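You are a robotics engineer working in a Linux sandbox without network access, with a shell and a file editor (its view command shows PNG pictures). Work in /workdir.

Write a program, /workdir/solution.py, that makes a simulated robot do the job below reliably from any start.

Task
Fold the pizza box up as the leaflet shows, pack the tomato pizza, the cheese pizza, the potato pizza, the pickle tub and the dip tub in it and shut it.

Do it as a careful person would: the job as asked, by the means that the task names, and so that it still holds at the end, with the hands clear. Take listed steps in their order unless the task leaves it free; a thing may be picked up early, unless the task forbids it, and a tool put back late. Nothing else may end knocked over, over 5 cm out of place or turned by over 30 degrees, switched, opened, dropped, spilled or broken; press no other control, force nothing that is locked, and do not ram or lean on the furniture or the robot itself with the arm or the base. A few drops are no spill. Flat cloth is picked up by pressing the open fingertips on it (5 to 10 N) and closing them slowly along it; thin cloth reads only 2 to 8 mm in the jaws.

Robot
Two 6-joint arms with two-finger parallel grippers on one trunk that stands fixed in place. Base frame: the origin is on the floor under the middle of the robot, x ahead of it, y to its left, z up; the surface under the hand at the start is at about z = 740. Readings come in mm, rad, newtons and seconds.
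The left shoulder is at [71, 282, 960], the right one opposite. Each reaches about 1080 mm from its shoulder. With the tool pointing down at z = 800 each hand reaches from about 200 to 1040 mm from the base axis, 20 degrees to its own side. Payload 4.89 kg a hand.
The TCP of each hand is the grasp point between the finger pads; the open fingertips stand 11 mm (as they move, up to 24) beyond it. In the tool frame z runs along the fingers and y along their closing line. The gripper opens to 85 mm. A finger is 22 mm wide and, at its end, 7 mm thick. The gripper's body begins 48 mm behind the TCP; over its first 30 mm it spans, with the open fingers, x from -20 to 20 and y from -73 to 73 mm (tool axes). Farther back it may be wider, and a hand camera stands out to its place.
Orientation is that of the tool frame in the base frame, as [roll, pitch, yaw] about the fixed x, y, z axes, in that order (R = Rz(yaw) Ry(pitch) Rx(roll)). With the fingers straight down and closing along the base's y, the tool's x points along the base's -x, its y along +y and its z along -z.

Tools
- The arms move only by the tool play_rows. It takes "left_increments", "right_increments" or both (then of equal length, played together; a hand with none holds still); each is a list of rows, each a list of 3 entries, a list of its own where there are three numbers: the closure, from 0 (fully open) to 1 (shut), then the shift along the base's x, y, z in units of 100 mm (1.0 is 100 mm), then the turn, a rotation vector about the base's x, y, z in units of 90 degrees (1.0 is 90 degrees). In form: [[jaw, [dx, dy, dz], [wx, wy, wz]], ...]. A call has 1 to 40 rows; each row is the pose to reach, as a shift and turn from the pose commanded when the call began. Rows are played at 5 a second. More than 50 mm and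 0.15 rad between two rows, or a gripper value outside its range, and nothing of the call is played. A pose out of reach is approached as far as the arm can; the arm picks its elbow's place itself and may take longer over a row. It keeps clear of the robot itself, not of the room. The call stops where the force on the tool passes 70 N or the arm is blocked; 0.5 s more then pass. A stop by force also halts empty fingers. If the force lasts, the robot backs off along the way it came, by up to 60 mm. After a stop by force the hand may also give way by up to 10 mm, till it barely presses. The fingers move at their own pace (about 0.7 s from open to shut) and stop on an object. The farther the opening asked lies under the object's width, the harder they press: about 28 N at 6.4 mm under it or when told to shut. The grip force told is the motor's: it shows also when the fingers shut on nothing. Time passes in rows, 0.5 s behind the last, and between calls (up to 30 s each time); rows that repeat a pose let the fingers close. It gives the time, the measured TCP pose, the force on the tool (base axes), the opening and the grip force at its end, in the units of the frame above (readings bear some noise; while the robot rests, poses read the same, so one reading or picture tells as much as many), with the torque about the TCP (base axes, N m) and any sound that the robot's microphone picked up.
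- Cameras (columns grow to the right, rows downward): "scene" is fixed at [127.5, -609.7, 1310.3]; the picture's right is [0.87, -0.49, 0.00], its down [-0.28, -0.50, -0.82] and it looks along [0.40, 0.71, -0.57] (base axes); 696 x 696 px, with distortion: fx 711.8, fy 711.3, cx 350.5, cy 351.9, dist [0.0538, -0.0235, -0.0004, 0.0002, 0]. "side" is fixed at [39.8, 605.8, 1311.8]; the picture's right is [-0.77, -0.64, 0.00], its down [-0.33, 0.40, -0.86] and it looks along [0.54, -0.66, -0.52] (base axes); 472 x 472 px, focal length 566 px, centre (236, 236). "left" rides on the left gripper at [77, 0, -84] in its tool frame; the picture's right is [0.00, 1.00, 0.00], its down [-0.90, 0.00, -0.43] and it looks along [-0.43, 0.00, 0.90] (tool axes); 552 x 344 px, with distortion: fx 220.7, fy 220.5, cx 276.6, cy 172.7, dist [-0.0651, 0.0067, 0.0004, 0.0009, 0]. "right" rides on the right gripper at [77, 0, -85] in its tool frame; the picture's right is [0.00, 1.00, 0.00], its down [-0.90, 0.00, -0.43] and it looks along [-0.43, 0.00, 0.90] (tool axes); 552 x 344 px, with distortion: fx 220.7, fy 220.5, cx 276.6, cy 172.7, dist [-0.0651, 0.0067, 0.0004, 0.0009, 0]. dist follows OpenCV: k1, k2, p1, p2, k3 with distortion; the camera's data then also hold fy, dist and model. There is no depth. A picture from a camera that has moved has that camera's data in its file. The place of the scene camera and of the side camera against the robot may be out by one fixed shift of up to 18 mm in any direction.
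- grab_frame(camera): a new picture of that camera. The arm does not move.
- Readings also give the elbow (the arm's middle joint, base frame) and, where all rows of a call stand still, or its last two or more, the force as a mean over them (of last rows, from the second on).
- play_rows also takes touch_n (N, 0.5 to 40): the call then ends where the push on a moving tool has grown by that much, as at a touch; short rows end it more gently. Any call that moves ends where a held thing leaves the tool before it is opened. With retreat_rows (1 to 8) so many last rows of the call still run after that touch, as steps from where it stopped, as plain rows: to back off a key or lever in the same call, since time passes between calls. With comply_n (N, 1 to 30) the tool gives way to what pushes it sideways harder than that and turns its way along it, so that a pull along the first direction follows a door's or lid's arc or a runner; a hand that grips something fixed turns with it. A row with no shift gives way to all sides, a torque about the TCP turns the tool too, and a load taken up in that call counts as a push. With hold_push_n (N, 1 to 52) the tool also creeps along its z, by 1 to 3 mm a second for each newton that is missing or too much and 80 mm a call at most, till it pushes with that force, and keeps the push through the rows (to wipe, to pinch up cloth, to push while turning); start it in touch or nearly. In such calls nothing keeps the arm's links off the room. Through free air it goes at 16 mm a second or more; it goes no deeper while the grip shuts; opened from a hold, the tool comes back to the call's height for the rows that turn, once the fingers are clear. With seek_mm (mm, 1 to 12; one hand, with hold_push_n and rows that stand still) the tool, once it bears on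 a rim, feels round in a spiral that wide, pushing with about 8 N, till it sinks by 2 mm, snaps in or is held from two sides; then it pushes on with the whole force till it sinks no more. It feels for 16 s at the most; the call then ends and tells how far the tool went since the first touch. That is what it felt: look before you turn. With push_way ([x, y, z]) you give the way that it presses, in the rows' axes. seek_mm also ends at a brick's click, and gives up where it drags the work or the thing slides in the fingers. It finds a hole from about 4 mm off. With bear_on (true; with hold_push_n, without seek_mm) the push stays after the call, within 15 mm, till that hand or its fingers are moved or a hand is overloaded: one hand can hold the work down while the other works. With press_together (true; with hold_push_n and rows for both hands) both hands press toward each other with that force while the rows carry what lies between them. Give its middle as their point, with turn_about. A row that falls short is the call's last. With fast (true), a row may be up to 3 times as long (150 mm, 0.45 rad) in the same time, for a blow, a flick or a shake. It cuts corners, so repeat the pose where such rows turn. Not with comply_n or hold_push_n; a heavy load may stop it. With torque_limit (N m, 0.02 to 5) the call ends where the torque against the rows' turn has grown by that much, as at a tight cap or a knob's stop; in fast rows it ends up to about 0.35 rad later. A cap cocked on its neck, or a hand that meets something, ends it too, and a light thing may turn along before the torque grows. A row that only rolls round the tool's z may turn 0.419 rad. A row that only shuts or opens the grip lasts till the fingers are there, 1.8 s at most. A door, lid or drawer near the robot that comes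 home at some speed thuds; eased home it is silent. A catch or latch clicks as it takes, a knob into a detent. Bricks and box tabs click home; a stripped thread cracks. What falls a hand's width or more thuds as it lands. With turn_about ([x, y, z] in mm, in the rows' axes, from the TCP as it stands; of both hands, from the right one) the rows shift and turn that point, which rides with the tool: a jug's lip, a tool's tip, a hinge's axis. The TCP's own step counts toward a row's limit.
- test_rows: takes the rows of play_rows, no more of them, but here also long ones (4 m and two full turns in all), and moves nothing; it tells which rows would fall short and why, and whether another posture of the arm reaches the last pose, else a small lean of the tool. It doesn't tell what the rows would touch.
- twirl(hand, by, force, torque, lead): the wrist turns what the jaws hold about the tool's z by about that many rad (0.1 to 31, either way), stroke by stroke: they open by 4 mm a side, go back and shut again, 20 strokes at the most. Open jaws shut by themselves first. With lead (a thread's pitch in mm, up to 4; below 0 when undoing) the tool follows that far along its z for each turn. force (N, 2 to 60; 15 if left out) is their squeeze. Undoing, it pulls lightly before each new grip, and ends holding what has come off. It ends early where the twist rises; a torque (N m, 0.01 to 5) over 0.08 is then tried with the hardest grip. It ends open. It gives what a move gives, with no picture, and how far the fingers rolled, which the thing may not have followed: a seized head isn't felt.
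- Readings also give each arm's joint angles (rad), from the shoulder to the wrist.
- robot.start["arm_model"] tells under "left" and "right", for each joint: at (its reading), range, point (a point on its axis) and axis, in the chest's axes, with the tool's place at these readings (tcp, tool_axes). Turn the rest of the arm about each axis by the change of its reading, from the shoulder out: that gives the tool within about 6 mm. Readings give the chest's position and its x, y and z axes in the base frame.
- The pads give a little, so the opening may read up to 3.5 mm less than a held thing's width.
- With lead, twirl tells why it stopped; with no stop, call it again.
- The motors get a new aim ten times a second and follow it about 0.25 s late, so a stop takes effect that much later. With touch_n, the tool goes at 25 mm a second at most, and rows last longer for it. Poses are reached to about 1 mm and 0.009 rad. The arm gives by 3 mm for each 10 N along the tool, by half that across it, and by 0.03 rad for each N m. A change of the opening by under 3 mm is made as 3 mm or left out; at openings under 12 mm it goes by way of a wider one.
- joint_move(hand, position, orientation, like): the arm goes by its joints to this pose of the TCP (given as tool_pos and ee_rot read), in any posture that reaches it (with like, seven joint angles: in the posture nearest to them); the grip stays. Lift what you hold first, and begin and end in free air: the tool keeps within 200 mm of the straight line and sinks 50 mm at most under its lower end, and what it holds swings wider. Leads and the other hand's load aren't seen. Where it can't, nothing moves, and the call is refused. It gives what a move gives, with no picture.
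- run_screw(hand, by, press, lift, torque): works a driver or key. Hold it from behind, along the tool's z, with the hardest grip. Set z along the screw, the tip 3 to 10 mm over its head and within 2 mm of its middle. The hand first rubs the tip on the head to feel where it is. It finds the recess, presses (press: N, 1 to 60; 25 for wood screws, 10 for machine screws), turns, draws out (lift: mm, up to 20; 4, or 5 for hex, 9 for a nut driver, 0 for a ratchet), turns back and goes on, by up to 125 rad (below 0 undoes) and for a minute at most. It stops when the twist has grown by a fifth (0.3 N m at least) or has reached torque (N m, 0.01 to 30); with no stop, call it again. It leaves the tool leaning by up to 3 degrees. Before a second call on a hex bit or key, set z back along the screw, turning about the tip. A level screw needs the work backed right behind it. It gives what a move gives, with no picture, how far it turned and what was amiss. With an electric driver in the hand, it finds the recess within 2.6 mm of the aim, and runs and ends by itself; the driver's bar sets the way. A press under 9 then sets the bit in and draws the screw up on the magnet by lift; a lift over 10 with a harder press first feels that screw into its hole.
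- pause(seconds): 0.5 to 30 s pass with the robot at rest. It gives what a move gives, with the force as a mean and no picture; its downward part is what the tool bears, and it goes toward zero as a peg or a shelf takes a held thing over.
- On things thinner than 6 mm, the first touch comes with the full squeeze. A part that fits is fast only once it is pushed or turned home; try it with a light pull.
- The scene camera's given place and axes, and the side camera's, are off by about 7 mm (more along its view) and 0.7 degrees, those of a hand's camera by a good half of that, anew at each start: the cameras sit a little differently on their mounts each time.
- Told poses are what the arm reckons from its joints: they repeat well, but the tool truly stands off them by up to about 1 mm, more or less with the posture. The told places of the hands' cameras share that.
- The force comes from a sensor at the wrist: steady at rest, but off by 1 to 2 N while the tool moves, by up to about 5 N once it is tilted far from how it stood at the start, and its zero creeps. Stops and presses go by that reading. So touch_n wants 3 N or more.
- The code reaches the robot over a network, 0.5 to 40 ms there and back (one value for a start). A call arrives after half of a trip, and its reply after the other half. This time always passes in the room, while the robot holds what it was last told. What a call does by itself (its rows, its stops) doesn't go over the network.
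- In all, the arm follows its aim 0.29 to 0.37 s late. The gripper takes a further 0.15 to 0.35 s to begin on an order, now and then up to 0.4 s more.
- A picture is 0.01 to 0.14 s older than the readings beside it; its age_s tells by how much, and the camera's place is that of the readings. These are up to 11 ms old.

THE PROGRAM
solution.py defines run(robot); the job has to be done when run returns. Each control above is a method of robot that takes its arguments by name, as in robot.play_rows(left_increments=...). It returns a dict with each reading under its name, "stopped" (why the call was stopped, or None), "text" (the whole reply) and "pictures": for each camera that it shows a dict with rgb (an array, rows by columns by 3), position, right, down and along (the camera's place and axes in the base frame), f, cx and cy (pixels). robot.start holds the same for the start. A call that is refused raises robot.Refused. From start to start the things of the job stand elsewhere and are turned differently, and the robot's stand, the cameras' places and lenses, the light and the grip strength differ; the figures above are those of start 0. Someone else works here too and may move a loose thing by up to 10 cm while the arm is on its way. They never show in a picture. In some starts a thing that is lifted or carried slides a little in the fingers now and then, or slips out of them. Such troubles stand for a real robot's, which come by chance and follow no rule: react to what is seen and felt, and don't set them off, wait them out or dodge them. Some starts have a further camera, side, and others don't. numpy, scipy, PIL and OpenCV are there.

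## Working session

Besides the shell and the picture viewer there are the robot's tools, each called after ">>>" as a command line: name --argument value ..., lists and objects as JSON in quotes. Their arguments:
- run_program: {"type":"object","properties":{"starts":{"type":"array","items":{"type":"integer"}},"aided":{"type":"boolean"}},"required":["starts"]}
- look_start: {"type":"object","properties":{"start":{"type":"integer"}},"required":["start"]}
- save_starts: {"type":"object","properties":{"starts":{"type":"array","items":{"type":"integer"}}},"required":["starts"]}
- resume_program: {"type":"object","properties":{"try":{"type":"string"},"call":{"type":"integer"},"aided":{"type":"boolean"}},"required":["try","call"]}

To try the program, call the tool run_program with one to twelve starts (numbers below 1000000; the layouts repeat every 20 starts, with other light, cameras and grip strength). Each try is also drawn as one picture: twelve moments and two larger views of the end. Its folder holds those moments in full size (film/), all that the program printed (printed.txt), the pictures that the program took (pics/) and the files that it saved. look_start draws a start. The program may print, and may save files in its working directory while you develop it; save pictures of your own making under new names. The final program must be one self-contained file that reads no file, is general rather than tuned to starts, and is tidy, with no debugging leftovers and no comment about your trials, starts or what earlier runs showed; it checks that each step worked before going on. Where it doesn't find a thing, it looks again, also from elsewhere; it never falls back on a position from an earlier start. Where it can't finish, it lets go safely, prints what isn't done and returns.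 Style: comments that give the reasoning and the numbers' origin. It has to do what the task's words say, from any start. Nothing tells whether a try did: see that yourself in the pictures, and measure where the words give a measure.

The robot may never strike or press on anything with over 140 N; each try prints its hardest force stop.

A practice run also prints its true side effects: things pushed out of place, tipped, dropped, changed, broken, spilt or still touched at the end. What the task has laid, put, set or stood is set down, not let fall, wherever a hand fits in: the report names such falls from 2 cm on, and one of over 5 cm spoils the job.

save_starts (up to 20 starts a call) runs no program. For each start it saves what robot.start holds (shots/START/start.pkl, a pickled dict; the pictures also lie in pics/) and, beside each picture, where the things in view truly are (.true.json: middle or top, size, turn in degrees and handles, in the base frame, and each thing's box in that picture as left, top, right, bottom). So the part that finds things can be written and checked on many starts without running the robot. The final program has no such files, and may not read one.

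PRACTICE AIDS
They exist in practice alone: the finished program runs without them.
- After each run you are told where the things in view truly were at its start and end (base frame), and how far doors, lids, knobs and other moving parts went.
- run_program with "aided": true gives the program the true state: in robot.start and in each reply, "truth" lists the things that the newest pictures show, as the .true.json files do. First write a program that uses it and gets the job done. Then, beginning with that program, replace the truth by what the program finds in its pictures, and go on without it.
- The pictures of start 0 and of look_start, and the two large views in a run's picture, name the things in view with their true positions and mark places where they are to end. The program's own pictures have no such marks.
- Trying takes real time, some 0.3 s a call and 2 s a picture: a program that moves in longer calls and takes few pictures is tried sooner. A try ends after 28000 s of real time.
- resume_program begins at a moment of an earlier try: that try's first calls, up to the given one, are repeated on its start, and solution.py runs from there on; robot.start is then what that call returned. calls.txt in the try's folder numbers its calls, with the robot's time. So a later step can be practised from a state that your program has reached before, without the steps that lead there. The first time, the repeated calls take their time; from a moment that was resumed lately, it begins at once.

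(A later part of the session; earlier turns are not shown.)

```bash
cd /workdir; cat src/a_base.py src/b_vision.py src/d_arms.py
```

```text
"""Fold a pizza box from its flat blank, pack three pizzas and two tubs, and shut it.

Units are mm, newtons, seconds and degrees.  Most places are given in the box frame: its origin is
on the table under the middle of the base panel, y points to the lid, x to the side wall that is
nearer to the robot, z up.  The hand on the side of the front wall is the "front hand", the other
the "lid hand".  Everything is found with the two hand cameras, which first correct their own
mounting errors on the blank.
"""
import cv2
import numpy as np
from scipy.optimize import least_squares
from scipy.spatial.transform import Rotation

X, Y, Z = np.eye(3)
HANDS = ("left", "right")
TABLE = 740.0


class Trouble(Exception):
    """A step did not work."""


def sind(a):
    return np.sin(np.radians(a))


def cosd(a):
    return np.cos(np.radians(a))


def unit(v):
    v = np.asarray(v, float)
    return v / np.linalg.norm(v, axis=-1, keepdims=True)


def turn(axis, angle):
    return Rotation.from_rotvec(unit(axis) * np.radians(angle)).as_matrix()


def wrap(angle):
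    return (angle + 180) % 360 - 180


# ------------------------------------------------------------------ the blank

CARD = 3.0  # thickness; the creases pivot in its middle
SIDE_HINGE, SIDE_EDGE, EAR_HINGE = 86.4, 136.0, 88.3
FRONT_HINGE, TOP_HINGE, INNER_HINGE, FRONT_EDGE = -91.6, -140.5, -147.4, -194.6
BACK_HINGE, LID_HINGE, FLAP_HINGE, FLAP_EDGE = 91.7, 140.7, 313.5, 354.0
WING_HINGE, WING_EDGE = 82.0, 123.2
NEAR, FAR = 1, -1  # sign of box x


def panel_table():
    """name: (parent, a point of the crease, way out from the crease, outline), all lying flat.

    The outlines were measured in rectified pictures of the blank.
    """
    def strip(y0, w0, y1, w1):
        return [(-w0, y0), (w0, y0), (w1, y1), (-w1, y1)]

    panels = {
        "base": (None, None, None, strip(FRONT_HINGE, SIDE_HINGE, BACK_HINGE, SIDE_HINGE)),
        "front": ("base", FRONT_HINGE * Y, -Y, strip(FRONT_HINGE, 87.5, TOP_HINGE, 87.5)),
        "top": ("front", TOP_HINGE * Y, -Y, strip(TOP_HINGE, 84.5, INNER_HINGE, 84.5)),
        "inner": ("top", INNER_HINGE * Y, -Y, strip(INNER_HINGE, 84, FRONT_EDGE, 82)),
        "back": ("base", BACK_HINGE * Y, Y, strip(BACK_HINGE, 87.5, LID_HINGE, 87.5)),
        "lid": ("back", LID_HINGE * Y, Y, strip(LID_HINGE, WING_HINGE, FLAP_HINGE, WING_HINGE)),
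        "flap": ("lid", FLAP_HINGE * Y, Y, strip(FLAP_HINGE, 77, FLAP_EDGE, 65)),
    }
    for s in (NEAR, FAR):
        def own(points):
            return [(s * x, y) for x, y in points]

        panels["side", s] = ("base", s * SIDE_HINGE * X, s * X, own(
            [(SIDE_HINGE, -EAR_HINGE), (SIDE_EDGE, -EAR_HINGE), (SIDE_EDGE, EAR_HINGE),
             (SIDE_HINGE, EAR_HINGE)]))
        for t, end in ((-1, 149.0), (1, 144.0)):
            panels["ear", s, t] = (("side", s), t * EAR_HINGE * Y, t * Y, own(
                [(90, t * EAR_HINGE), (134, t * EAR_HINGE), (134, t * (end - 19.5)),
                 (125, t * end), (90, t * end)]))
        panels["wing", s] = ("lid", s * WING_HINGE * X, s * X, own(
            [(WING_HINGE, 147), (91, 150), (99, 155), (107, 163), (114, 172.5), (WING_EDGE, 191),
             (WING_EDGE, 291.5), (WING_HINGE, 307)]))
        panels["tab", s] = ("inner", FRONT_EDGE * Y, -Y, own(
            [(30, FRONT_EDGE), (66, FRONT_EDGE), (65, FRONT_EDGE - 2.6), (31, FRONT_EDGE - 2.6)]))
    return panels


PANELS = panel_table()


def panel_frames(folds):
    """Each panel's rigid move (R, t) from lying flat, for the crease angles in folds."""
    frames = {}
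    for name, (parent, point, out, _) in PANELS.items():
        R, t = frames.get(parent, (np.eye(3), np.zeros(3)))
        if folds.get(name):
            Q, pivot = turn(np.cross(out, Z), folds[name]), point + Z * CARD / 2
            R, t = R @ Q, R @ (pivot - Q @ pivot) + t
        frames[name] = R, t
    return frames


def rim_points(outline, spacing=6.0):
    """Points along an outline, kept off its corners, and the outline's direction at each."""
    corners = np.array([(x, y, 0.0) for x, y in outline])
    points, ways = [], []
    for a, b in zip(corners, np.roll(corners, -1, axis=0)):
        n = int(np.linalg.norm(b - a) / spacing)
        for share in (np.arange(n) + 1) / (n + 1):
            points.append(a + share * (b - a))
            ways.append(unit(b - a))
    return corners, np.array(points), np.array(ways)


RIMS = {name: rim_points(panel[3]) for name, panel in PANELS.items()}


def reach(opening):
    """How far the fingertips stand beyond the TCP: 11 mm open, 24 mm shut."""
    return float(np.interp(opening, [0, 20, 42.5, 65, 85], [23.9, 23.9, 22.3, 17.8, 10.7]))


def tool_axes(along, camera):
    """The tool's axes with the fingers along `along` and the camera on the side `camera`."""
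    z = unit(along)
    x = unit(camera - z * np.dot(camera, z))
    return np.c_[x, np.cross(z, x), z]


class Box:
    """The box frame.  The blank is symmetric, so with the lid on the left the frame is mirrored."""

    def __init__(self, x, y, yaw, mirror=None):
        self.place = np.array([x, y, yaw], float)
        self.mirror = cosd(yaw) > 0 if mirror is None else mirror
        self.origin = np.array([x, y, TABLE])
        self.axes = turn(Z, yaw) * [-1 if self.mirror else 1, 1, 1]

    def at(self, place):
        return Box(*place, mirror=self.mirror)

    def world(self, p):
        return np.asarray(p, float) @ self.axes.T + self.origin

    def local(self, p):
        return (np.asarray(p, float) - self.origin) @ self.axes

    def pose(self, tip, along=-Z, camera=X, opening=0.0, asked=None):
        """(TCP, axes, opening asked) that puts the middle between the fingertips at `tip`."""
        R = tool_axes(self.axes @ along, self.axes @ camera)
        return self.world(tip) - R[:, 2] * reach(opening), R, opening if asked is None else asked


# ------------------------------------------------------------------ seeing the box

class View:
    """A hand camera's picture.  mount corrects the told camera: a shift and a turn in its axes."""

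    def __init__(self, picture, hand, mount):
        self.hand, self.mount = hand, mount
        self.rgb = np.asarray(picture["rgb"], np.float32)[..., :3]
        self.told = np.array(picture["position"], float)
        told_axes = np.array([picture[k] for k in ("right", "down", "along")], float).T
        self.told_axes = Rotation.from_matrix(told_axes).as_matrix()
        self.focal = np.array([picture["f"], picture.get("fy", picture["f"])], float)
        self.centre = np.array([picture["cx"], picture["cy"]], float)
        self.lens = np.array(picture.get("dist", [0] * 5), float)
        # Table, floor and gripper all stay near or under the picture's upper middle brightness;
        # the black gripper is below 0.42 of it.
        self.black = 0.42 * np.percentile(self.rgb[..., 1], 70)
        # The least tan things in sight are grey or white, and so tell the camera's colour cast.
        self.cast = np.percentile(tan_level(self.rgb)[self.rgb[..., 1] > 1.5 * self.black], 25)

    def camera(self, mount=None):
        mount = self.mount if mount is None else mount
        tilt = Rotation.from_rotvec(np.radians(mount[3:])).as_matrix()
        return self.told + self.told_axes @ mount[:3], self.told_axes @ tilt

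    def project(self, points, mount=None):
        position, axes = self.camera(mount)
        p = (points - position) @ axes
        depth = np.maximum(p[..., 2], 1.0)
        # The lens model only holds within the picture (1.7 focal lengths to a corner).
        x, y = (np.clip(p[..., k] / depth, -1.9, 1.9) for k in (0, 1))
        k1, k2, p1, p2, k3 = self.lens
        r = x * x + y * y
        gain = 1 + r * (k1 + r * (k2 + r * k3))
        bent = np.stack([x * gain + 2 * p1 * x * y + p2 * (r + 2 * x * x),
                         y * gain + 2 * p2 * x * y + p1 * (r + 2 * y * y)], -1)
        return self.centre + self.focal * bent

    def onto(self, pixels, height):
        """Where the rays through the pixels reach that height."""
        K = np.array([[self.focal[0], 0, self.centre[0]], [0, self.focal[1], self.centre[1]], Z])
        flat = cv2.undistortPoints(np.reshape(pixels, (-1, 1, 2)).astype(float), K, self.lens)[:, 0]
        position, axes = self.camera()
        rays = np.c_[flat, np.ones(len(flat))] @ axes.T
        return position + rays * ((height - position[2]) / np.minimum(rays[:, 2], -0.05))[:, None]

    def colour(self, pixels):
        """Colours at an n x m x 2 array of pixels; black outside the picture."""
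        pixels = pixels.astype(np.float32)
        return cv2.remap(self.rgb, pixels[..., 0], pixels[..., 1], cv2.INTER_LINEAR)

    def shows(self, pixels, margin):
        size = np.array(self.rgb.shape[1::-1])
        return np.all((pixels >= margin) & (pixels <= size - 1 - margin), axis=-1)


def tan_level(rgb):
    """Green over blue: about 0.3 higher on card than on the grey table, in light and in shade."""
    return np.log((rgb[..., 1] + 6) / (rgb[..., 2] + 6))


class Outline:
    """The points of the model's rims that lie on its outline in a view, with outward normals."""

    def __init__(self, view, box, folds, ignore=()):
        self.view = view
        eye = box.local(view.camera()[0])
        cover = np.zeros(2 * np.array(view.rgb.shape[:2]), np.uint8)
        names, flats, pixels, normals = [], [], [], []
        for name, (R, t) in panel_frames(folds).items():
            corners, points, ways = RIMS[name]
            # Cut edges look dark, so the outline is that of the face turned to the camera.  Only
            # those that point upward are lit; where they are in sight, the other face bounds them.
            face = Z * (CARD if (eye - t) @ R[:, 2] > CARD / 2 else 0)
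            cuts = np.cross(ways, Z)
            cuts = cuts * np.sign(np.sum(cuts * (points - points.mean(0)), 1))[:, None] @ R.T
            lit = (cuts[:, 2] > 0.3) & (np.sum(cuts * (eye - points @ R.T - t), 1) > 0)
            points = points + np.where(lit[:, None], Z * CARD - face, face)
            rim, ahead, hull = (view.project(box.world(p @ R.T + t))
                                for p in (points, points + ways, np.r_[corners + face, points]))
            cv2.fillConvexPoly(cover, cv2.convexHull(np.int32(16 * hull + 4)), 1, shift=3)
            if name not in ignore:
                normal = unit((ahead - rim) @ [[0, 1], [-1, 0]] + 1e-9)
                outward = np.sign(np.sum(normal * (rim - hull.mean(0)), 1))
                names += [name] * len(points)
                flats.append(points)
                pixels.append(rim)
                normals.append(normal * outward[:, None])
        flats, pixels, normals = map(np.concatenate, (flats, pixels, normals))
        keep = view.shows(pixels, 8)
        for step, covered in ((-3, 1), (1.2, 0), (3, 0), (6, 0)):
            column, row = np.int32(2 * (pixels + step * normals) + 1).T
            keep &= cover[row.clip(0, len(cover) - 1), column.clip(0, cover.shape[1] - 1)] == covered
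        self.panel = np.array([list(PANELS).index(name) for name in names])[keep]
        self.flats, self.pixels, self.normals = flats[keep], pixels[keep], normals[keep]

    def points(self, frames):
        R, t = (np.array(part)[self.panel] for part in zip(*frames.values()))
        return np.einsum("nij,nj->ni", R, self.flats) + t

    def find_edges(self, radius):
        """Search along each normal for the step from card to anything else but the gripper."""
        view, count = self.view, len(self.pixels)
        self.found, self.hidden = np.zeros(count, bool), np.zeros(count, bool)
        self.edges = self.pixels
        if not count:
            return
        steps = np.arange(-radius - 4, radius + 4.1, 0.5)
        line = self.pixels[:, None] + steps[:, None] * self.normals[:, None]
        across = self.normals[:, None, ::-1] * [1, -1]
        rgb = np.mean([view.colour(line + k * across) for k in (-1, 0, 1)], 0)
        # The two sides of a step are judged 1.5 to 4 pixels from it, beyond the lens's blur.
        bands = np.lib.stride_tricks.sliding_window_view(rgb, 6, axis=1).mean(-1)
        inner, outer = bands[:, :-11], bands[:, 11:]
        clear = (outer[..., 1] > view.black) & (inner[..., 0] > 0.6 * view.black)
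        contrast = np.where(clear, tan_level(inner) - tan_level(outer), 0)
        best = np.argmax(contrast * (1 - 0.3 * np.abs(steps[8:-8]) / radius), 1)
        rows = np.arange(count)
        # The share of card in each pixel, summed across the step, gives its place within a pixel.
        grey = (outer[rows, best, 1] + 6) / (outer[rows, best, 2] + 6)
        window = rgb[rows[:, None], best[:, None] + np.arange(17)] + 6
        tan = window[..., 1] - grey[:, None] * window[..., 2]
        share = np.clip(tan / np.maximum(tan[:, :5].mean(1), 1)[:, None], 0, 1)
        offset = steps[best + 2] - 0.1 + 0.5 * share[:, 2:15].sum(1)
        self.edges = self.pixels + offset[:, None] * self.normals
        self.found = contrast[rows, best] > 0.09
        self.hidden = ~clear[:, len(clear[0]) // 2]


def search_box(views, box, folds, span, swing, step, ignore=()):
    """The box's place, within `span` mm and `swing` degrees, where card best fills the outline.

    Each outline point gives a pair of probes, one `step` inside and one outside of it.
    """
    shifts = np.arange(-span, span + 1e-6, step / 2)
    turns = np.arange(-swing, swing + 1e-6, step / 5)  # moves the farthest corner by about a step
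    grid = np.stack(np.meshgrid(shifts, shifts, [0.0], indexing="ij"), -1).reshape(-1, 3)
    score = np.zeros((len(turns), len(grid)))
    for view in views:
        rim = Outline(view, box, folds, ignore)
        every = max(1, len(rim.pixels) // 70)
        points = box.world(rim.points(panel_frames(folds)))[::every]
        if len(points) < 10:
            continue
        ways = unit(view.onto((rim.pixels + rim.normals)[::every], points[:, 2]) - points)
        smooth = cv2.GaussianBlur(view.rgb, (0, 0), 1.5)
        level = np.where(smooth[..., 0] > 0.8 * view.black, tan_level(smooth), np.nan)
        for k, angle in enumerate(turns):
            inside, outside = (
                cv2.remap(level, view.project(
                    (points + side * step * ways - box.origin) @ turn(Z, angle).T
                    + box.origin + grid[:, None]).astype(np.float32), None,
                    cv2.INTER_NEAREST, borderValue=np.nan) for side in (-1, 1))
            score[k] += np.nansum(np.clip(inside - outside, -0.2, 0.2), 1)
    k, cell = np.unravel_index(np.argmax(score), score.shape)
    return box.at(box.place + [*grid[cell, :2], turns[k]])


class Fit:
    """Fit the box's place, some crease angles and, if asked, the cameras' mounts to outlines.

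    free maps each crease to be measured to how far (degrees) it may be from its value in folds.
    """

    def __init__(self, views, box, folds, free=None, ignore=(), mounts=False, loose=(20, 20, 8),
                 radii=(9, 6, 4, 3, 2.5)):
        free = free or {}
        hands = sorted({view.hand for view in views}) if mounts else []
        start = np.r_[box.place, [folds.get(name, 0.0) for name in free], np.zeros(6 * len(hands))]
        # The task gives the hand cameras' errors as about 4 mm (more along the view), 0.4 degrees.
        spread = np.r_[loose, list(free.values()), [4, 4, 8, 0.4, 0.4, 0.4] * len(hands)]
        told = {view.hand: view.mount for view in views}

        def unpack(v):
            fixes = dict(zip(hands, v[3 + len(free):].reshape(-1, 6)))
            return box.at(v[:3]), {**folds, **dict(zip(free, v[3:]))}, {**told, **fixes}

        def misses(v):
            there, angles, fixes = unpack(v)
            frames = panel_frames(angles)
            return [np.sum(rim.normals * (rim.view.project(
                there.world(rim.points(frames)), fixes[rim.view.hand]) - rim.edges), 1)
                for rim in rims]

        def cost(v):
            seen = np.concatenate([m[rim.found] for m, rim in zip(misses(v), rims)])
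            # Cauchy weights: a false edge (food, the other arm) counts for next to nothing.
            seen = np.sign(seen) * scale * np.sqrt(np.log1p((seen / scale) ** 2))
            return np.r_[seen, 2 * (v - start) / spread]

        v = start
        for radius in radii:
            self.box, self.folds, self.mounts = unpack(v)
            for view in views:
                view.mount = self.mounts[view.hand]
            rims = [Outline(view, self.box, self.folds, ignore) for view in views]
            for rim in rims:
                rim.find_edges(radius)
            scale = radius / 4
            result = least_squares(cost, v, x_scale=spread, max_nfev=12, ftol=1e-4)
            v = result.x
        self.box, self.folds, self.mounts = unpack(v)
        self.rims, self.misses = rims, misses(v)
        self.on = np.concatenate([rim.found & (np.abs(m) < 0.6 * radii[-1])
                                  for m, rim in zip(self.misses, rims)])
        self.open = self.on | ~np.concatenate([rim.hidden for rim in rims])
        self.panel = np.concatenate([rim.panel for rim in rims])
        self.doubt = dict(zip(["x", "y", "yaw", *free], 2 * np.sqrt(np.diag(
            np.linalg.inv(result.jac.T @ result.jac)))))

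    def support(self, *names):
        """How many outline points (of these panels) lie on an edge, and their share of those in sight."""
        own = np.isin(self.panel, [list(PANELS).index(name) for name in names or PANELS])
        on = int(np.sum(self.on & own))
        return on, on / max(1, np.sum(self.open & own))

    def score(self):
        return 2 * np.sum(self.on) - np.sum(self.open)


# ------------------------------------------------------------------ moving the arms

SAME = (None, None, None)  # a waypoint that repeats the one before it: 0.2 s of waiting


class Arms:
    """Turns waypoints (TCP, axes, opening; None keeps the last value) into rows."""

    def __init__(self, robot):
        self.robot, self.reply, self.aim, self.clicks = robot, robot.start, {}, 0
        for hand in HANDS:
            opening = self.opening(hand)
            self.aim[hand] = (None, None, 0.0 if opening < 12 else min(opening, 85.0))
            self.sync(hand)

    def measured(self, hand):
        axes = Rotation.from_euler("xyz", self.reply[hand + "_ee_rot"]).as_matrix()
        return np.array(self.reply[hand + "_tool_pos"], float), axes

    def opening(self, hand):
        return self.reply[hand + "_width"]

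    def force(self, hand):
        return np.array(self.reply[hand + "_ft_force"], float)

    def tip(self, hand):
        position, axes = self.measured(hand)
        return position + axes[:, 2] * reach(self.opening(hand))

    def sync(self, hand):
        """Rows count from the pose last commanded; after a stop, that is where the hand is."""
        self.aim[hand] = (*self.measured(hand), self.aim[hand][2])

    def rows(self, paths, step, swing):
        """Poses for each hand, at most `step` mm and `swing` degrees apart."""
        rows = {hand: [self.aim[hand]] for hand in paths}
        for k in range(max(map(len, paths.values()))):
            legs = {}
            for hand, path in paths.items():
                old = rows[hand][-1]
                way = tuple(path[k]) + SAME if k < len(path) else SAME
                p, R, w = (b if a is None else a for a, b in zip(way, old))
                legs[hand] = old, p - old[0], Rotation.from_matrix(R @ old[1].T).as_rotvec(), w - old[2]
            count = int(np.ceil(max(max(np.linalg.norm(dp) / step, np.degrees(np.linalg.norm(dr)) / swing)
                                    for _, dp, dr, _ in legs.values()))) or 1
            for hand, ((p, R, w), dp, dr, dw) in legs.items():
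                rows[hand] += [(p + u * dp, Rotation.from_rotvec(u * dr).as_matrix() @ R, w + u * dw)
                               for u in (np.arange(count) + 1) / count]
        return {hand: poses[1:] for hand, poses in rows.items()}

    def increments(self, rows):
        return {hand + "_increments": [
            [float(np.clip(1 - w / 85, 0, 1)), ((p - self.aim[hand][0]) / 100).tolist(),
             (Rotation.from_matrix(R @ self.aim[hand][1].T).as_rotvec() / (np.pi / 2)).tolist()]
            for p, R, w in poses] for hand, poses in rows.items()}

    def move(self, paths, step=45.0, swing=8.0, **options):
        """Play the paths together.  Returns "touch" or "lost" if that ended them, else None."""
        rows = self.rows(paths, step, swing)
        for first in range(0, len(next(iter(rows.values()))), 40):
            part = {hand: poses[first:first + 40] for hand, poses in rows.items()}
            try:
                self.reply = self.robot.play_rows(**self.increments(part), **options)
            except self.robot.Refused as refusal:
                raise Trouble(f"a move was refused: {refusal}")
            self.aim.update({hand: poses[-1] for hand, poses in part.items()})
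            self.clicks += self.reply["text"].count("click")
            stopped = self.reply["stopped"] or ""
            short = "out of reach" in self.reply["text"]
            if stopped or short or "hold_push_n" in options:
                for hand in paths:
                    self.sync(hand)
            if "as much" in stopped:
                return "touch"
            if "held thing" in stopped:
                return "lost"
            if stopped or short:
                raise Trouble(f"a move stopped: {stopped or 'out of reach'}")
        return None

    def go(self, hand, *path, **options):
        return self.move({hand: path}, **options)

    def pause(self, seconds):
        self.reply = self.robot.pause(seconds=seconds)
```

```bash
cd /workdir; cat src/e_job.py src/j_run.py src/z_debug.py; cat build.sh fresh.sh drop.sh sl.sh resume.sh; cat dev/x_drop.py dev/t_fall.py
```

```text
# ------------------------------------------------------------------ the job

DOWN = tool_axes(-Z, -X)  # fingers down, camera on the robot's side


def side_of(hand):
    return 1 if hand == "left" else -1


def other(hand):
    return HANDS[1 - HANDS.index(hand)]


def nearer_hand(place):
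    return "left" if place[1] > 0 else "right"


def apart(a, b):
    return np.linalg.norm(a[:2] - b[:2])


class Hands:
    """What both hands do again and again: look, hold the box, let go."""

    def __init__(self, robot):
        self.robot, self.arms = robot, Arms(robot)
        self.mounts = {hand: np.zeros(6) for hand in HANDS}
        self.box, self.home, self.folds = None, None, {}
        self.front = self.lid = self.holder = None
        self.hold_push, self.hold_zero = 0.0, np.zeros(3)
        self.clamped, self.clamp_height = False, 0.0
        self.food, self.fell, self.packed, self.load = {}, {}, [], None

    def view(self, hand):
        return View(self.robot.grab_frame(camera=hand)["pictures"][hand], hand, self.mounts[hand])

    def end(self, hand):
        """The sign of box y at this hand's end of the box."""
        return 1 if hand == self.lid else -1

    def tip(self, hand):
        return self.box.local(self.arms.tip(hand))

    def force(self, hand):
        return self.arms.force(hand) @ self.box.axes

    def find_blank(self):
        """Search the table from above; if the blank is not there, from two other places."""
        for x, y in ((430, 190), (560, 190), (430, 380)):
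            self.arms.move({h: [(np.array([x, side_of(h) * y, TABLE + 330]), DOWN, 85.0)] for h in HANDS})
            views = [self.view(hand) for hand in HANDS]
            # It is 550 mm long, so it lies roughly along the table's edge, either way round.
            fits = []
            for yaw in (0, 180):
                box = search_box(views, Box(x + 50, 0, yaw), {}, 260, 48, 20)
                fits.append(Fit(views, search_box(views, box, {}, 24, 5, 8), {}, mounts=True))
            fit = max(fits, key=Fit.support)
            count, share = fit.support()
            if count > 120 and share > 0.7:
                self.box = fit.box
                self.front, self.lid = HANDS[::-1] if fit.box.mirror else HANDS
                return views
        raise Trouble("the blank was not found")

    def survey(self):
        """Find the blank, then calibrate both cameras on it.

        Seen with the tool turned a quarter either way, a camera's shift on its mount moves the
        blank in opposite ways, which tells it apart from the blank's own place.
        """
        views = self.find_blank()
        for camera, x, inset, z in ((1, 0, 0, 220), (0, 30, 10, 140), (-1, 0, -45, 200)):
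            self.arms.move({hand: [self.box.pose(
                (x, 95 + self.end(hand) * (175 - inset), z),
                camera=camera * self.end(hand) * Y if camera else X, opening=85.0)] for hand in HANDS})
            views += [self.view(hand) for hand in HANDS]
        fit = Fit(views, self.box, {}, mounts=True)
        if fit.support()[1] < 0.75:
            raise Trouble("the pictures of the blank do not agree")
        self.box, self.mounts = fit.box, fit.mounts

    def raised(self, hand, height):
        """The waypoint straight above the hand at which its fingertips are at least that high."""
        p, R, opening = self.arms.aim[hand]
        return (p + Z * max(0.0, TABLE + height - p[2] - R[2, 2] * reach(opening)),)

    def see(self, views, guesses=({},), free=None, **options):
        """Place the box in the pictures; of several guesses at its creases, keep the best."""
        box = self.box
        for _ in range(2):
            fit = max((Fit(views, box, {**self.folds, **guess}, free, **options) for guess in guesses),
                      key=Fit.score)
            count, share = fit.support()
            if count >= 35 and share > 0.6:
                self.box, self.folds = fit.box, fit.folds
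                return fit
            # Someone may have moved it by up to 100 mm.
            box = search_box(views, self.box, {**self.folds, **guesses[0]}, 110, 20, 10)
        raise Trouble("the box was not recognised")

    def look(self, hand, spots, guesses=({},), free=None, camera=X, **options):
        """Look down on the box from a spot (box frame); if that fails, also from the next one."""
        views = []
        for spot in spots:
            self.arms.go(hand, self.raised(hand, spot[2] - 90), self.box.pose(spot, camera=camera, opening=85.0))
            self.arms.sync(hand)
            views.append(self.view(hand))
            try:
                return self.see(views, guesses, free, **options)
            except Trouble:
                continue
        raise Trouble("the box was not recognised")

    def withdraw(self, hand, height=200, opening=0.0):
        """Up and back to the hand's own end of the box, out of the other hand's way."""
        self.arms.go(hand, self.raised(hand, 100),
                     self.box.pose((0, 60 + self.end(hand) * 270, height), asked=opening))

    def hold(self, hand, y=20, tilt=30, push=45):
        """Press the base onto the table with shut fingers, leaning away from the other hand."""
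        if self.holder == hand:
            return
        was = self.holder
        self.release()
        if was:
            self.withdraw(was)
        t = self.end(hand)
        along = np.array([0, -t * sind(tilt), -cosd(tilt)])
        self.arms.go(hand, self.raised(hand, 110), self.box.pose((0, t * y, 100), along),
                     self.box.pose((0, t * y, 8), along))
        self.holder, self.hold_push, self.hold_zero = hand, push, self.force(hand)
        self.bear([SAME] * 6)
        if (self.force(hand) - self.hold_zero)[2] < 0.6 * push or abs(self.tip(hand)[2] - 6) > 6:
            raise Trouble("the base is not held")

    def bear(self, path):
        self.arms.go(self.holder, *path, step=3, hold_push_n=self.hold_push, bear_on=True,
                     push_way=[0, 0, -1])

    def brace(self, force):
        """Let the holder push the base sideways against a load to come.

        The arm is far softer (0.35 mm a newton) than the table's grip on the card, so without
        this the table would carry all of the load, and the card would creep.
        """
        for _ in range(2):
            lacking = (force + self.force(self.holder) - self.hold_zero) * [1, 1, 0]
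            if np.linalg.norm(lacking) < 3:
                return
            self.bear([(self.arms.aim[self.holder][0] + self.box.axes @ lacking * 0.35,), SAME])

    def release(self):
        if self.clamped:
            self.clamped = False
            self.arms.go(self.front, (None, None, 32.0), SAME, SAME, self.raised(self.front, 75))
        if self.holder:
            self.brace(np.zeros(3))  # a braced finger would drag the box as it lifts
            hand, self.holder = self.holder, None
            self.arms.go(hand, (self.arms.aim[hand][0] + 40 * Z,))
            self.arms.sync(hand)

    def let_go(self):
        """After trouble: open on any card, back off along the fingers, and rise."""
        holder, self.holder, self.clamped = self.holder, None, False
        for hand in (self.lid or "right", self.front or "left"):
            try:
                self.arms.sync(hand)
                p, R, opening = self.arms.aim[hand]
                if hand != holder and self.arms.opening(hand) < 15:
                    self.arms.go(hand, (p, R, self.arms.opening(hand) + 15), SAME, SAME)
                self.arms.go(hand, (p - 45 * R[:, 2],))
                # Fingers that a force stop has halted stay limp till they are opened.
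                self.arms.go(hand, self.raised(hand, 230), (None, None, 85.0))
                self.arms.sync(hand)
                if self.box:
                    self.withdraw(hand, 280, 85.0)
            except Trouble as trouble:
                print(f"The {hand} hand did not get clear: {trouble}.")

    def until(self, what, done, act, tries=4):
        """Act till the check says done; after trouble, let go and look anew."""
        for attempt in range(tries + 1):
            try:
                if done():
                    return
                if attempt < tries:
                    act(attempt)
            except Trouble as trouble:
                print(f"While trying to {what}: {trouble}.")
                self.let_go()
        raise Trouble(f"could not {what}")



def run(robot):
    job = Closing(robot)
    steps = [
        ("find the blank", job.survey),
        ("fold the side walls up", job.fold_sides),
        ("fold the four ears in", job.fold_ears),
        ("roll the front wall over and lock it", job.fold_front),
        ("raise the back wall and lid", job.raise_lid),
        ("fold the lid's wings in", job.fold_wings),
        ("fold the lid's flap in", job.fold_flap),
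        ("pack the pizzas and tubs", job.pack),
        ("shut the box", job.shut),
    ]
    for k, (_, step) in enumerate(steps):
        try:
            step()
        except Exception as trouble:  # whatever it was, the hands must not stay on the work
            job.let_go()
            print(f"Stopped: {trouble}. Not done: {'; '.join(what for what, _ in steps[k:])}.")
            return
    print("The box is folded, packed and shut.")
# ---- development harness (never part of the final program)
import json,pickle,time,base64,traceback
np.set_printoptions(precision=1,suppress=True,linewidth=200)
class Spy:
    def __init__(s,r,n): s.r=r; s.n=n; s.Refused=r.Refused; s.start=r.start; s.T={}; s.t=r.start['t']; s.log=open('log.txt','w',buffering=1)
    def __getattr__(s,k):
        f=getattr(s.r,k)
        def g(**kw):
            out=f(**kw); s.n+=1; s.t=out.get('t',s.t)
            if k=='grab_frame': s.T={t['name'].replace('pizza box ',''):t for t in out.get('truth',[])}
            return out
        return g
def short(n): return n if isinstance(n,str) else n[0][0]+{1:'N',-1:'F'}[n[1]]+({1:'b',-1:'f'}[n[2]] if len(n)>2 else '')
def truename(n,mirror):
    if isinstance(n,str): return {'front':'front wall','top':'wall top','inner':'inner wall','back':'back wall','lid':'lid','flap':'lid flap'}.get(n)
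    lr='right' if (n[1]>0)!=mirror else 'left'
    return lr+' '+('side' if n[0]=='side' else 'lid wing' if n[0]=='wing' else ('back' if n[2]>0 else 'front')+' ear')
def draw(fit):
    out=[]
    for rim,m in zip(fit.rims,fit.misses):
        im=rim.view.rgb.astype(np.uint8).copy()
        for p,f,h,e in zip(rim.pixels,rim.found,rim.hidden,m):
            cv2.circle(im,tuple(int(v) for v in np.round(p)),1,(0,255,0) if f and abs(e)<1.5 else (0,0,255) if h else (255,0,0),-1)
        out.append(im)
    return np.hstack(out)[...,::-1]
FINE={}
def harness(robot,cls,steps,state=None):
    spy=Spy(robot,0); j=cls(spy); L=lambda *a: print(spy.n,'%.0f'%spy.t,*a,file=spy.log)
    if state:
        d=pickle.loads(base64.b64decode(state)); spy.n=d.pop('n'); j.arms.aim=d.pop('aim'); j.arms.clicks=d.pop('clicks'); pl=d.pop('box'); hm=d.pop('home',None); j.home=Box(*hm,mirror=pl[1]) if hm is not None else None; j.__dict__.update(d); j.box=Box(*pl[0],mirror=pl[1])
    mv=j.arms.move
    def move(paths,**kw):
        import sys
        fr=sys._getframe(1); names=[]
        while fr and len(names)<2:
            if fr.f_code.co_name not in ('go','bear','act','done','<lambda>'): names.append(fr.f_code.co_name)
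            elif fr.f_code.co_name in ('act','done') and not names: names.append(fr.f_code.co_qualname.split('.')[1])
            fr=fr.f_back
        n=FINE.get(names[0]); m=max(map(len,paths.values()))
        if n and m>n and 'touch_n' not in kw and 'hold_push_n' not in kw:
            for a in range(0,m,n): one({h:list(p[a:a+n]) or [SAME] for h,p in paths.items()},names,kw); peek()
            return None
        res=one(paths,names,kw)
        if n and 'touch_n' not in kw and m>2: peek()
        return res
    def peek():
        T={}
        for c in ('left','right','scene'):
            spy.grab_frame(camera=c); T.update(spy.T)
        ang=[]
        for n in PANELS:
            if n=='base' or n[0]=='tab': continue
            t=T.get(truename(n,j.box.mirror),{}).get('now')
            if t is not None and abs(t)>1: ang.append('%s=%.0f'%(short(n),t))
        tb=T.get('pizza box'); L('      true',' '.join(ang),np.r_[j.box.local(tb['centre'])[:2],wrap(tb['yaw']-j.box.place[2])] if tb else '')
    j.peek=peek
    def one(paths,names,kw):
        res='!'
        try: res=mv(paths,**kw); return res
        finally:
            r=j.arms.reply; ex=[l[:200] for l in r['text'].split('\n') if l.startswith(('heard','stopped in','left hand','right hand')) and 'as much' not in l]
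            L(' ',names[0],*['%s %s F%s w%.1f/%.1f'%(h[0],j.tip(h),j.force(h),r[h+'_width'],r[h+'_grip_force']) for h in paths if j.box],'hold %s'%(j.force(j.holder)-j.hold_zero) if j.holder and j.holder not in paths else '',res or '',*ex)
    j.arms.move=move
    def wrap_see(see):
        def f(views,*a,**kw):
            try: fit=see(views,*a,**kw)
            except Trouble: L('SEE failed'); raise
            T=spy.T; tb=T.get('pizza box'); s=''
            if tb: s='err %s'%np.r_[fit.box.place[:2]-tb['centre'][:2],wrap(fit.box.place[2]-tb['yaw'])]
            ang=[]
            for n in PANELS:
                if n=='base' or n[0]=='tab': continue
                t=T.get(truename(n,fit.box.mirror),{}).get('now'); e=fit.folds.get(n,0)
                if abs(e)>1 or t is not None and abs(t)>1: ang.append('%s=%.0f/%s'%(short(n),e,'?' if t is None else '%.0f'%t))
            ang+=['HELD %s'%(j.arms.measured(v.hand)[1].T@(np.array(T[n]['centre'])-j.arms.tip(v.hand))) for v in views[-1:] for n in FN if n in T and T[n]['centre'][2]>790]
            L('SEE',fit.box.place,s,'n=%d %.2f'%fit.support(),' '.join(ang)); cv2.imwrite('see_%03d.png'%spy.n,draw(fit)); return fit
        return f
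    FN=('tomato pizza','cheese pizza','potato pizza','pickle tub','dip tub')
    if hasattr(j,'spot'):
        sp=j.spot
        def spot(h,n):
            d=sp(h,n); t=spy.T.get(n); L('SPOT',n,d and d.name,d and d.centre[:2],'true',t and np.array(t['centre']),'box',t and j.box.local(t['centre']),{k:v for k,v in (t or {}).items() if 'tilt' in k}); return d
        j.spot=spot; sf=j.search_food
        def search():
            try: sf()
            finally: L('FOUND',{k[:3]:v[:2] for k,v in j.food.items()})
        j.search_food=search
    j.see=wrap_see(j.see); j.L=L; j.spy=spy
    try:
        for name in steps:
            if j.box:
                d={k:v for k,v in j.__dict__.items() if k not in ('robot','arms','see','L','spy','peek','spot','search_food')}; d.update(n=spy.n,aim=j.arms.aim,clicks=j.arms.clicks,box=(j.box.place,j.box.mirror),home=j.home.place if j.home else None)
                open('state_%s.txt'%name,'w').write(str(spy.n)+'\n'+base64.b64encode(pickle.dumps(d)).decode())
            L('STEP',name); getattr(j,name)()
        d={k:v for k,v in j.__dict__.items() if k not in ('robot','arms','see','L','spy','peek','spot','search_food')}; d.update(n=spy.n,aim=j.arms.aim,clicks=j.arms.clicks,box=(j.box.place,j.box.mirror),home=j.home.place if j.home else None)
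        open('state_end.txt','w').write(str(spy.n)+'\n'+base64.b64encode(pickle.dumps(d)).decode())
        print('ALL DONE',spy.n,'calls')
    except Trouble as e: print('FAILED in',name,e); L('FAILED',e); j.let_go()
    except Exception as e: print('CRASHED in',name,repr(e)[:100]); L('CRASHED',traceback.format_exc()[-900:])
    return j
#!/bin/bash
# usage: build.sh [extra files appended for development]
cd /workdir; cat src/[a-y]_*.py "$@" > solution.py; python -m py_compile solution.py && wc -l solution.py
#!/bin/bash
cd /workdir; echo "def run(robot): harness(robot,$1,'$2'.split(','))" > dev/r_fresh.py
./build.sh src/z_debug.py dev/r_fresh.py
#!/bin/bash
cd /workdir; sed "s#__D__#$2#" dev/x_drop.py > dev/x_tmp.py; ./exp.sh $1 pack dev/x_tmp.py ${3:-drops}
#!/bin/bash
# sl.sh RUN FROM [include-regex] [n]: very compact log
sed -n "/$2/,\$p" /workdir/runs/$1/log.txt | grep -E "${3:-.}" | sed -E 's/ e[NF][bf]=[-0-9/?]*//g; s/ s[NF]=9[-0-9/?]*//g; s/ (front|top|inner)=90[-0-9/?]*//g; s/stopped in row.*//; s/(pizza|tub) (pale|tomato|dip|pickle) (pizza|tub)//; s/([0-9])\.[0-9]?([] ])/\1\2/g; s/  */ /g; s/\[ /[/g; s/ \]/]/g' | cut -c1-150 | head -${4:-60}
#!/bin/bash
# usage: resume.sh RUNDIR STATE CLASS step,step   -> builds solution.py, prints the call number
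cd /workdir; f=runs/$1/state_$2.txt
echo -e "FINE.update(${5:-dict()})
def run(robot): harness(robot,$3,'$4'.split(','),'$(sed -n 2p $f)')" > dev/r_resume.py
./build.sh src/z_debug.py dev/r_resume.py; echo call $(sed -n 1p $f)
DROPS=__D__
class Exp(Closing):
    def carry(s,slot,camera):
        hand,name,_=s.load
        if name not in DROPS: return super().carry(slot,camera)
        off=DROPS.pop(name); y=slot[1]
        s.move_load(*s.route((-86.4+off,y),X),step=28); s.arms.go(hand,(None,None,85.0))
        s.load=None; s.fell[name]=s.box.world((-86.4+off+60,y,0)); raise Trouble('dropped on purpose')
    def look_fallen(s,hand,name):
        r=super().look_fallen(hand,name); t=s.spy.T.get(name,{}); s.L('FALLEN',name,r,'true',t.get('centre'),t.get('tilt'),s.box.local(r[2])); return r
    def pack_one(s,name):
        s.fell=getattr(s,'fell',{}); super().pack_one(name)
exec(open('/workdir/dev/ana.py').read())
import time
ims=[]
for R in sys.argv[1:]:
  d=state('runs/072_start86/state_pack.txt'); box=Box(*d['box'][0])
  for name,c,tilt,vd,around,food in pickle.load(open('runs/%s/drops.pkl'%R,'rb')):
    vs=[]
    for x in vd: v=View.__new__(View); v.__dict__=x; vs.append(v)
    kind=FOOD[name][0]; t=time.time()
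    P=find_fallen(vs,kind,around,lambda p: TABLE+CARD*np.all(np.abs(box.local(p)[:,:2])<SIDE_HINGE,1),[p for n,p in food.items() if n!=name])
    print(name,tilt,'%.1fs'%(time.time()-t),' | '.join('%.2f t%d h%d e%.1f'%(p[0],p[1],p[2]%360,np.linalg.norm(p[3]-c)) for p in P[:6]))
    _,tl,hd,pl=P[0]; sh=np.r_[RAYS*FOOT[kind]-10*Z,RAYS*KINDS[kind][0]+10*Z]@(turn(Z,hd)@turn(Y,tl)).T+pl
    for v in vs:
        x,y=np.int32(v.project(c)); im=np.pad(v.rgb.astype(np.uint8),((50,50),(50,50),(0,0)))[y+10:y+90,x+10:x+90]; im=cv2.resize(im,(160,160))
        for k,p in enumerate(v.project(sh)[::2]): cv2.circle(im,(int((p[0]-x+40)*2+1),int((p[1]-y+40)*2+1)),0,(0,0,255) if k>=18 else (255,0,255),-1)
        ims.append(im)
save('pics/v.png',tile(ims,5))
```

```bash
cd /workdir; ls runs/076_start86; grep -n "FALLEN\|Trying\|again\|Trouble\|slipped\|DROP" runs/076_start86/log.txt | cut -c1-260 | head -60; cat runs/076_start86/printed.txt | tail -30 | cut -c1-200
```

```text
calls.txt
film
film.png
log.txt
pics
printed.txt
see_210.png
see_239.png
see_276.png
see_313.png
see_366.png
see_414.png
see_461.png
see_532.png
see_550.png
see_570.png
see_590.png
see_608.png
solution.py
state_pack.txt
42:265 519 FALLEN tomato pizza (0, 3, array([644.1,  41.9, 752.9])) true [645.0, 40.0, 750.0] 180 [-139.8    2.3   12.9]
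66:302 589 FALLEN tomato pizza (0, 3, array([644.1,  41.9, 752.9])) true [645.0, 40.0, 750.0] 180 [-139.9    2.    12.9]
90:339 658 FALLEN tomato pizza (180, 3, array([644.1,  41.9, 752.9])) true [645.0, 40.0, 750.0] 180 [-139.8    2.3   12.9]
168:440 844 FALLEN cheese pizza (81, 12, array([637.3,  -3.3, 766.6])) true [638.0, -4.0, 768.0] 85 [-124.2   46.1   26.6]
While trying to pack the tomato pizza: dropped on purpose.
While trying to pack the tomato pizza: the tomato pizza is no longer there.
While trying to pack the tomato pizza: the tomato pizza is no longer there.
While trying to pack the tomato pizza: the tomato pizza slipped out.
While trying to pack the cheese pizza: dropped on purpose.
While trying to pack the cheese pizza: a move stopped: out of reach.
While trying to pack the pickle tub: dropped on purpose.
While trying to pack the pickle tub: the pickle tub is no longer there.
While trying to pack the pickle tub: the pickle tub is no longer there.
While trying to pack the pickle tub: the pickle tub is no longer there.
While trying to pack the pickle tub: the pickle tub is no longer there.
While trying to pack the pickle tub: the pickle tub is no longer there.
FAILED in pack could not pack the pickle tub
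```

```bash
cd /workdir; sed -n '88,290p' runs/076_start86/log.txt | sed -E 's/ e[NF][bf]=[-0-9/?]*//g; s/ s[NF]=9[-0-9/?]*//g; s/ (front|top|inner)=90[-0-9/?]*//g;s/([0-9])\.[0-9]?([] ])/\1\2/g; s/  */ /g; s/\[ /[/g; s/ \]/]/g' | grep -v "let_go\|withdraw\|search_food\|look_fallen\|approach\| park" | cut -c1-220 | head -120
```

```text
339 658 FALLEN tomato pizza (180, 3, array([644.1, 41.9, 752])) true [645.0, 40.0, 750] 180 [-139 2 12]
340 664 set_right l [-140 2 81] F[0 -0 0] w70.5/0 
341 665 grip l [-140 2 39] F[0 0 0] w70.5/0 
342 667 grip l [-140 1 11] F[0 -0 0] w70.5/0 
343 668 squeeze l [-140 2 7] F[0 0 2] w50.5/2 
345 672 grip l [-140 1 18] F[0 0 -0] w50.5/2 
346 674 move_load l [-140 1 110] F[0 0 -1] w50.5/2 
347 675 move_load l [-140 1 231] F[0 -0 -0] w50.5/2 
348 677 move_load l [-50 29 293] F[-0 0 -0] w50.5/2 
349 679 move_load l [-49 35 298] F[3 -3 2] w50.5/3 
350 684 hand_over r [-42 72 316] F[-4 0 -0] w79.1/0 
351 686 hand_over r [-49 31 300] F[-3 0 -0] w79.1/0 
352 689 squeeze r [-50 25 298] F[-5 1 -0] w52.9/11 
354 693 hand_over l [-50 28 300] F[3 -3 2] w78.0/0 lost heard: thud stopped in row 1 (right hand): the held thing left the tool; the commanded pose is now the measured one
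355 696 hand_over l [-80 -157 369] F[4 -3 2] w78.0/0 
357 702 move_load r [-49 29 293] F[1 0 -0] w49.1/0 
365 714 look l [-9 -40 250] F[0 -0 0] w85.3/0 
366 714 SEE [507 21 189] err [-1 0 0] n=187 1.00 back=32/? lid=3/3 flap=51/56 wN=94/94 wF=96/94
372 725 FOUND {'tom': array([566., 23]), 'che': array([725.4, -126]), 'pot': array([749.4, -262]), 'pic': array([716.6, -26]), 'dip': array([611.8, -397])}
376 736 SPOT tomato pizza tomato pizza [566 23] true [566 22 753] box [-57 9 13] {'tilt': 0}
378 737 SPOT tomato pizza tomato pizza [566 23] true [566 22 753] box [-57 9 13] {'tilt': 0}
379 738 grip l [-58 8 36] F[0 0 0] w65.9/0 
380 740 grip l [-58 9 9] F[0 0 0] w65.9/0 
381 741 squeeze l [-58 9 7] F[0 0 2] w50.8/3 
383 745 grip l [-58 8 18] F[0 0 -0] w50.8/2 
384 746 move_load l [-58 8 70] F[0 0 -0] w50.8/3 
385 747 move_load l [42 3 70] F[0 0 -0] w50.8/2 
387 751 move_load l [42 3 6] F[0 0 1] w50.8/3 
388 752 set_down l [42 3 8] F[0 0 0] w65.1/0 
389 754 set_down l [42 3 109] F[0 0 -0] w65.1/0 
390 754 SPOT tomato pizza tomato pizza [463 11] true [465 11 753] box [43 3 13] {'tilt': 0}
394 761 SPOT cheese pizza pale pizza [727 -126] true [728 -128 750] box [-193 183 10] {'tilt': 0}
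396 763 SPOT cheese pizza pale pizza [728 -126] true [728 -128 750] box [-193 183 10] {'tilt': 0}
397 764 grip r [-193 182 35] F[1 -0 -0] w72.1/0 
398 766 grip r [-194 182 9] F[0 0 -0] w72.1/0 
399 767 squeeze r [-194 182 4] F[1 0 2] w50.8/3 
401 771 grip r [-193 182 15] F[1 -0 -1] w50.5/1 
403 773 move_load r [-193 181 70] F[1 0 -0] w50.8/2 
404 775 move_load r [-145 47 70] F[1 0 -1] w50.5/2 
405 776 move_load r [-106 47 70] F[1 0 -0] w50.5/1 
406 777 carry r [-106 47 80] F[0 -0 -0] w84.8/0 
413 789 look l [-9 -40 249] F[0 -0 0] w83.7/0 
414 789 SEE [507 21 189] err [-1 0 0] n=179 1.00 back=32/? lid=3/3 flap=51/56 wN=94/94 wF=96/94
429 823 FOUND {'tom': array([463.4, 11]), 'pot': array([749.5, -262]), 'pic': array([716.4, -25]), 'dip': array([611.9, -396])}
440 844 FALLEN cheese pizza (81, 12, array([637.3, -3.3, 766])) true [638.0, -4.0, 768] 85 [-124 46 26]
441 849 set_right r [-124 47 80] F[0 0 -0] w69.9/0 
442 850 grip r [-123 46 51] F[1 0 -0] w69.9/0 
443 852 grip r [-124 46 24] F[1 0 -0] w69.9/0 
444 854 squeeze r [-124 46 20] F[1 1 0] w48.1/4 
446 857 grip r [-124 46 31] F[1 0 -0] w48.1/3 
447 859 move_load r [-123 46 109] F[1 0 -1] w48.1/4 
448 861 move_load r [-0 -175 107] F[1 0 -1] w48.1/3 
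449 863 move_load r [-1 -174 43] F[-1 1 0] w48.1/3 
450 865 move_load r [-1 -175 18] F[-0 2 -0] w48.3/3 touch
451 867 set_right r [3 -174 25] F[-0 1 0] w78.3/0 
452 869 set_right r [0 -174 199] F[1 0 -0] w83.7/0 
460 882 look l [-9 -40 250] F[0 -0 0] w85.3/0 
461 882 SEE [507 21 189] err [-1 0 0] n=184 1.00 back=32/? lid=3/3 flap=50/56 wN=94/94 wF=96/94
470 899 FOUND {'tom': array([463.4, 11]), 'pot': array([749.7, -262]), 'che': array([464.4, 192]), 'pic': array([716.5, -26]), 'dip': array([612.1, -396])}
474 909 SPOT cheese pizza pale pizza [465 193] true [466 193 750] box [12 -175 10] {'tilt': 0}
476 910 SPOT cheese pizza pale pizza [465 193] true [466 193 750] box [12 -175 10] {'tilt': 0}
477 911 grip l [13 -175 35] F[0 0 0] w72.1/0 
478 914 grip l [13 -175 9] F[0 0 0] w72.1/0 
479 915 squeeze l [12 -175 4] F[0 -0 2] w50.8/3 
481 919 grip l [13 -175 15] F[0 -0 -0] w50.8/3 
482 920 move_load l [13 -175 70] F[0 0 -0] w50.8/3 
483 922 move_load l [-145 48 70] F[0 0 -0] w50.8/2 
484 926 move_load l [-0 48 70] F[0 0 -0] w50.8/2 
486 929 move_load l [0 49 7] F[0 -0 1] w50.8/2 
487 930 set_down l [0 49 9] F[0 -0 0] w65.1/0 
488 932 set_down l [0 48 109] F[0 0 -0] w65.1/0 
489 932 SPOT cheese pizza pale pizza [514 -27] true [515 -28 753] box [0 50 13] {'tilt': 0}
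493 940 SPOT potato pizza pale pizza [749 -262] true [749 -264 750] box [-191 321 10] {'tilt': 0}
495 941 SPOT potato pizza pale pizza [749 -262] true [749 -264 750] box [-191 321 10] {'tilt': 0}
496 942 grip r [-191 316 38] F[1 0 -1] w71.3/0 
497 944 grip r [-192 317 11] F[1 0 -0] w71.3/0 
498 946 squeeze r [-191 317 6] F[1 -0 1] w50.5/3 
500 949 grip r [-191 317 17] F[1 0 -1] w50.5/2 
501 950 move_load r [-191 316 81] F[1 0 -1] w50.5/2 
502 954 move_load r [-145 -0 80] F[1 0 -1] w50.5/2 
503 955 move_load r [-43 -0 81] F[1 1 -1] w50.5/1 
505 956 move_load r [-43 -0 82] F[1 0 -1] w50.5/2 
506 957 move_load r [-43 -0 72] F[1 0 -1] w50.5/2 
507 960 move_load r [-43 -0 9] F[1 0 -0] w50.5/2 
508 961 set_down r [-43 -0 11] F[0 0 -0] w65.1/0 
509 963 set_down r [-43 -0 112] F[1 0 -1] w65.1/0 
510 963 SPOT potato pizza pale pizza [550 30] true [550 29 753] box [-43 0 13] {'tilt': 0}
513 967 SPOT pickle tub pickle tub [717 -25] true [718 -27 750] box [-199 83 10] {'tilt': 0}
515 968 SPOT pickle tub pickle tub [717 -26] true [718 -27 750] box [-199 83 10] {'tilt': 0}
516 970 grip r [-199 78 40] F[1 0 -1] w57.2/0 
517 972 grip r [-199 78 13] F[1 0 -0] w57.2/0 
518 973 squeeze r [-200 78 10] F[1 0 -0] w43.5/17 
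520 977 grip r [-200 78 22] F[1 0 -1] w43.5/16 
521 978 move_load r [-199 78 74] F[1 0 -1] w43.5/17 
522 980 move_load r [-144 -53 73] F[1 0 -1] w43.5/17 
523 981 move_load r [-100 -53 74] F[0 0 -1] w43.5/17 
524 982 carry r [-100 -54 86] F[0 0 -1] w85.3/0 
531 995 look l [-9 -39 249] F[0 -0 0] w85.3/0 
532 995 SEE [506 21 189] err [-2 0 0] n=184 1.00 back=32/? lid=3/3 flap=50/56 wN=95/94 wF=96/94
538 1006 FOUND {'tom': array([463.4, 11]), 'che': array([514.7, -27]), 'pot': array([550.9, 30]), 'pic': array([637.3, 106]), 'dip': array([611.7, -397])}
542 1017 SPOT pickle tub None None true [641 106 750] box [-146 -60 10] {'tilt': 180}
549 1028 look l [-10 -40 250] F[0 -0 0] w85.3/0 
550 1028 SEE [507 22 189] err [-2 1 0] n=187 1.00 back=32/? lid=3/3 flap=49/56 wN=95/94 wF=96/94
556 1039 FOUND {'tom': array([463.4, 11]), 'che': array([514.7, -27]), 'pot': array([550.9, 30]), 'pic': array([637.5, 106]), 'dip': array([611.8, -397])}
560 1049 SPOT pickle tub pickle tub [637 106] true [641 106 750] box [-146 -60 10] {'tilt': 180}
562 1050 SPOT pickle tub None None true [641 106 750] box [-146 -60 10] {'tilt': 180}
569 1062 look l [-9 -39 249] F[0 0 -0] w85.3/0 
570 1062 SEE [507 21 189] err [-1 0 0] n=185 1.00 back=32/? lid=3/3 flap=49/56 wN=95/94 wF=96/94
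576 1071 FOUND {'tom': array([463.4, 11]), 'che': array([514.7, -27]), 'pot': array([550.9, 30]), 'pic': array([637.8, 106]), 'dip': array([611.8, -397])}
580 1082 SPOT pickle tub pickle tub [637 106] true [641 106 750] box [-146 -61 10] {'tilt': 180}
582 1083 SPOT pickle tub None None true [641 106 750] box [-146 -61 10] {'tilt': 180}
```

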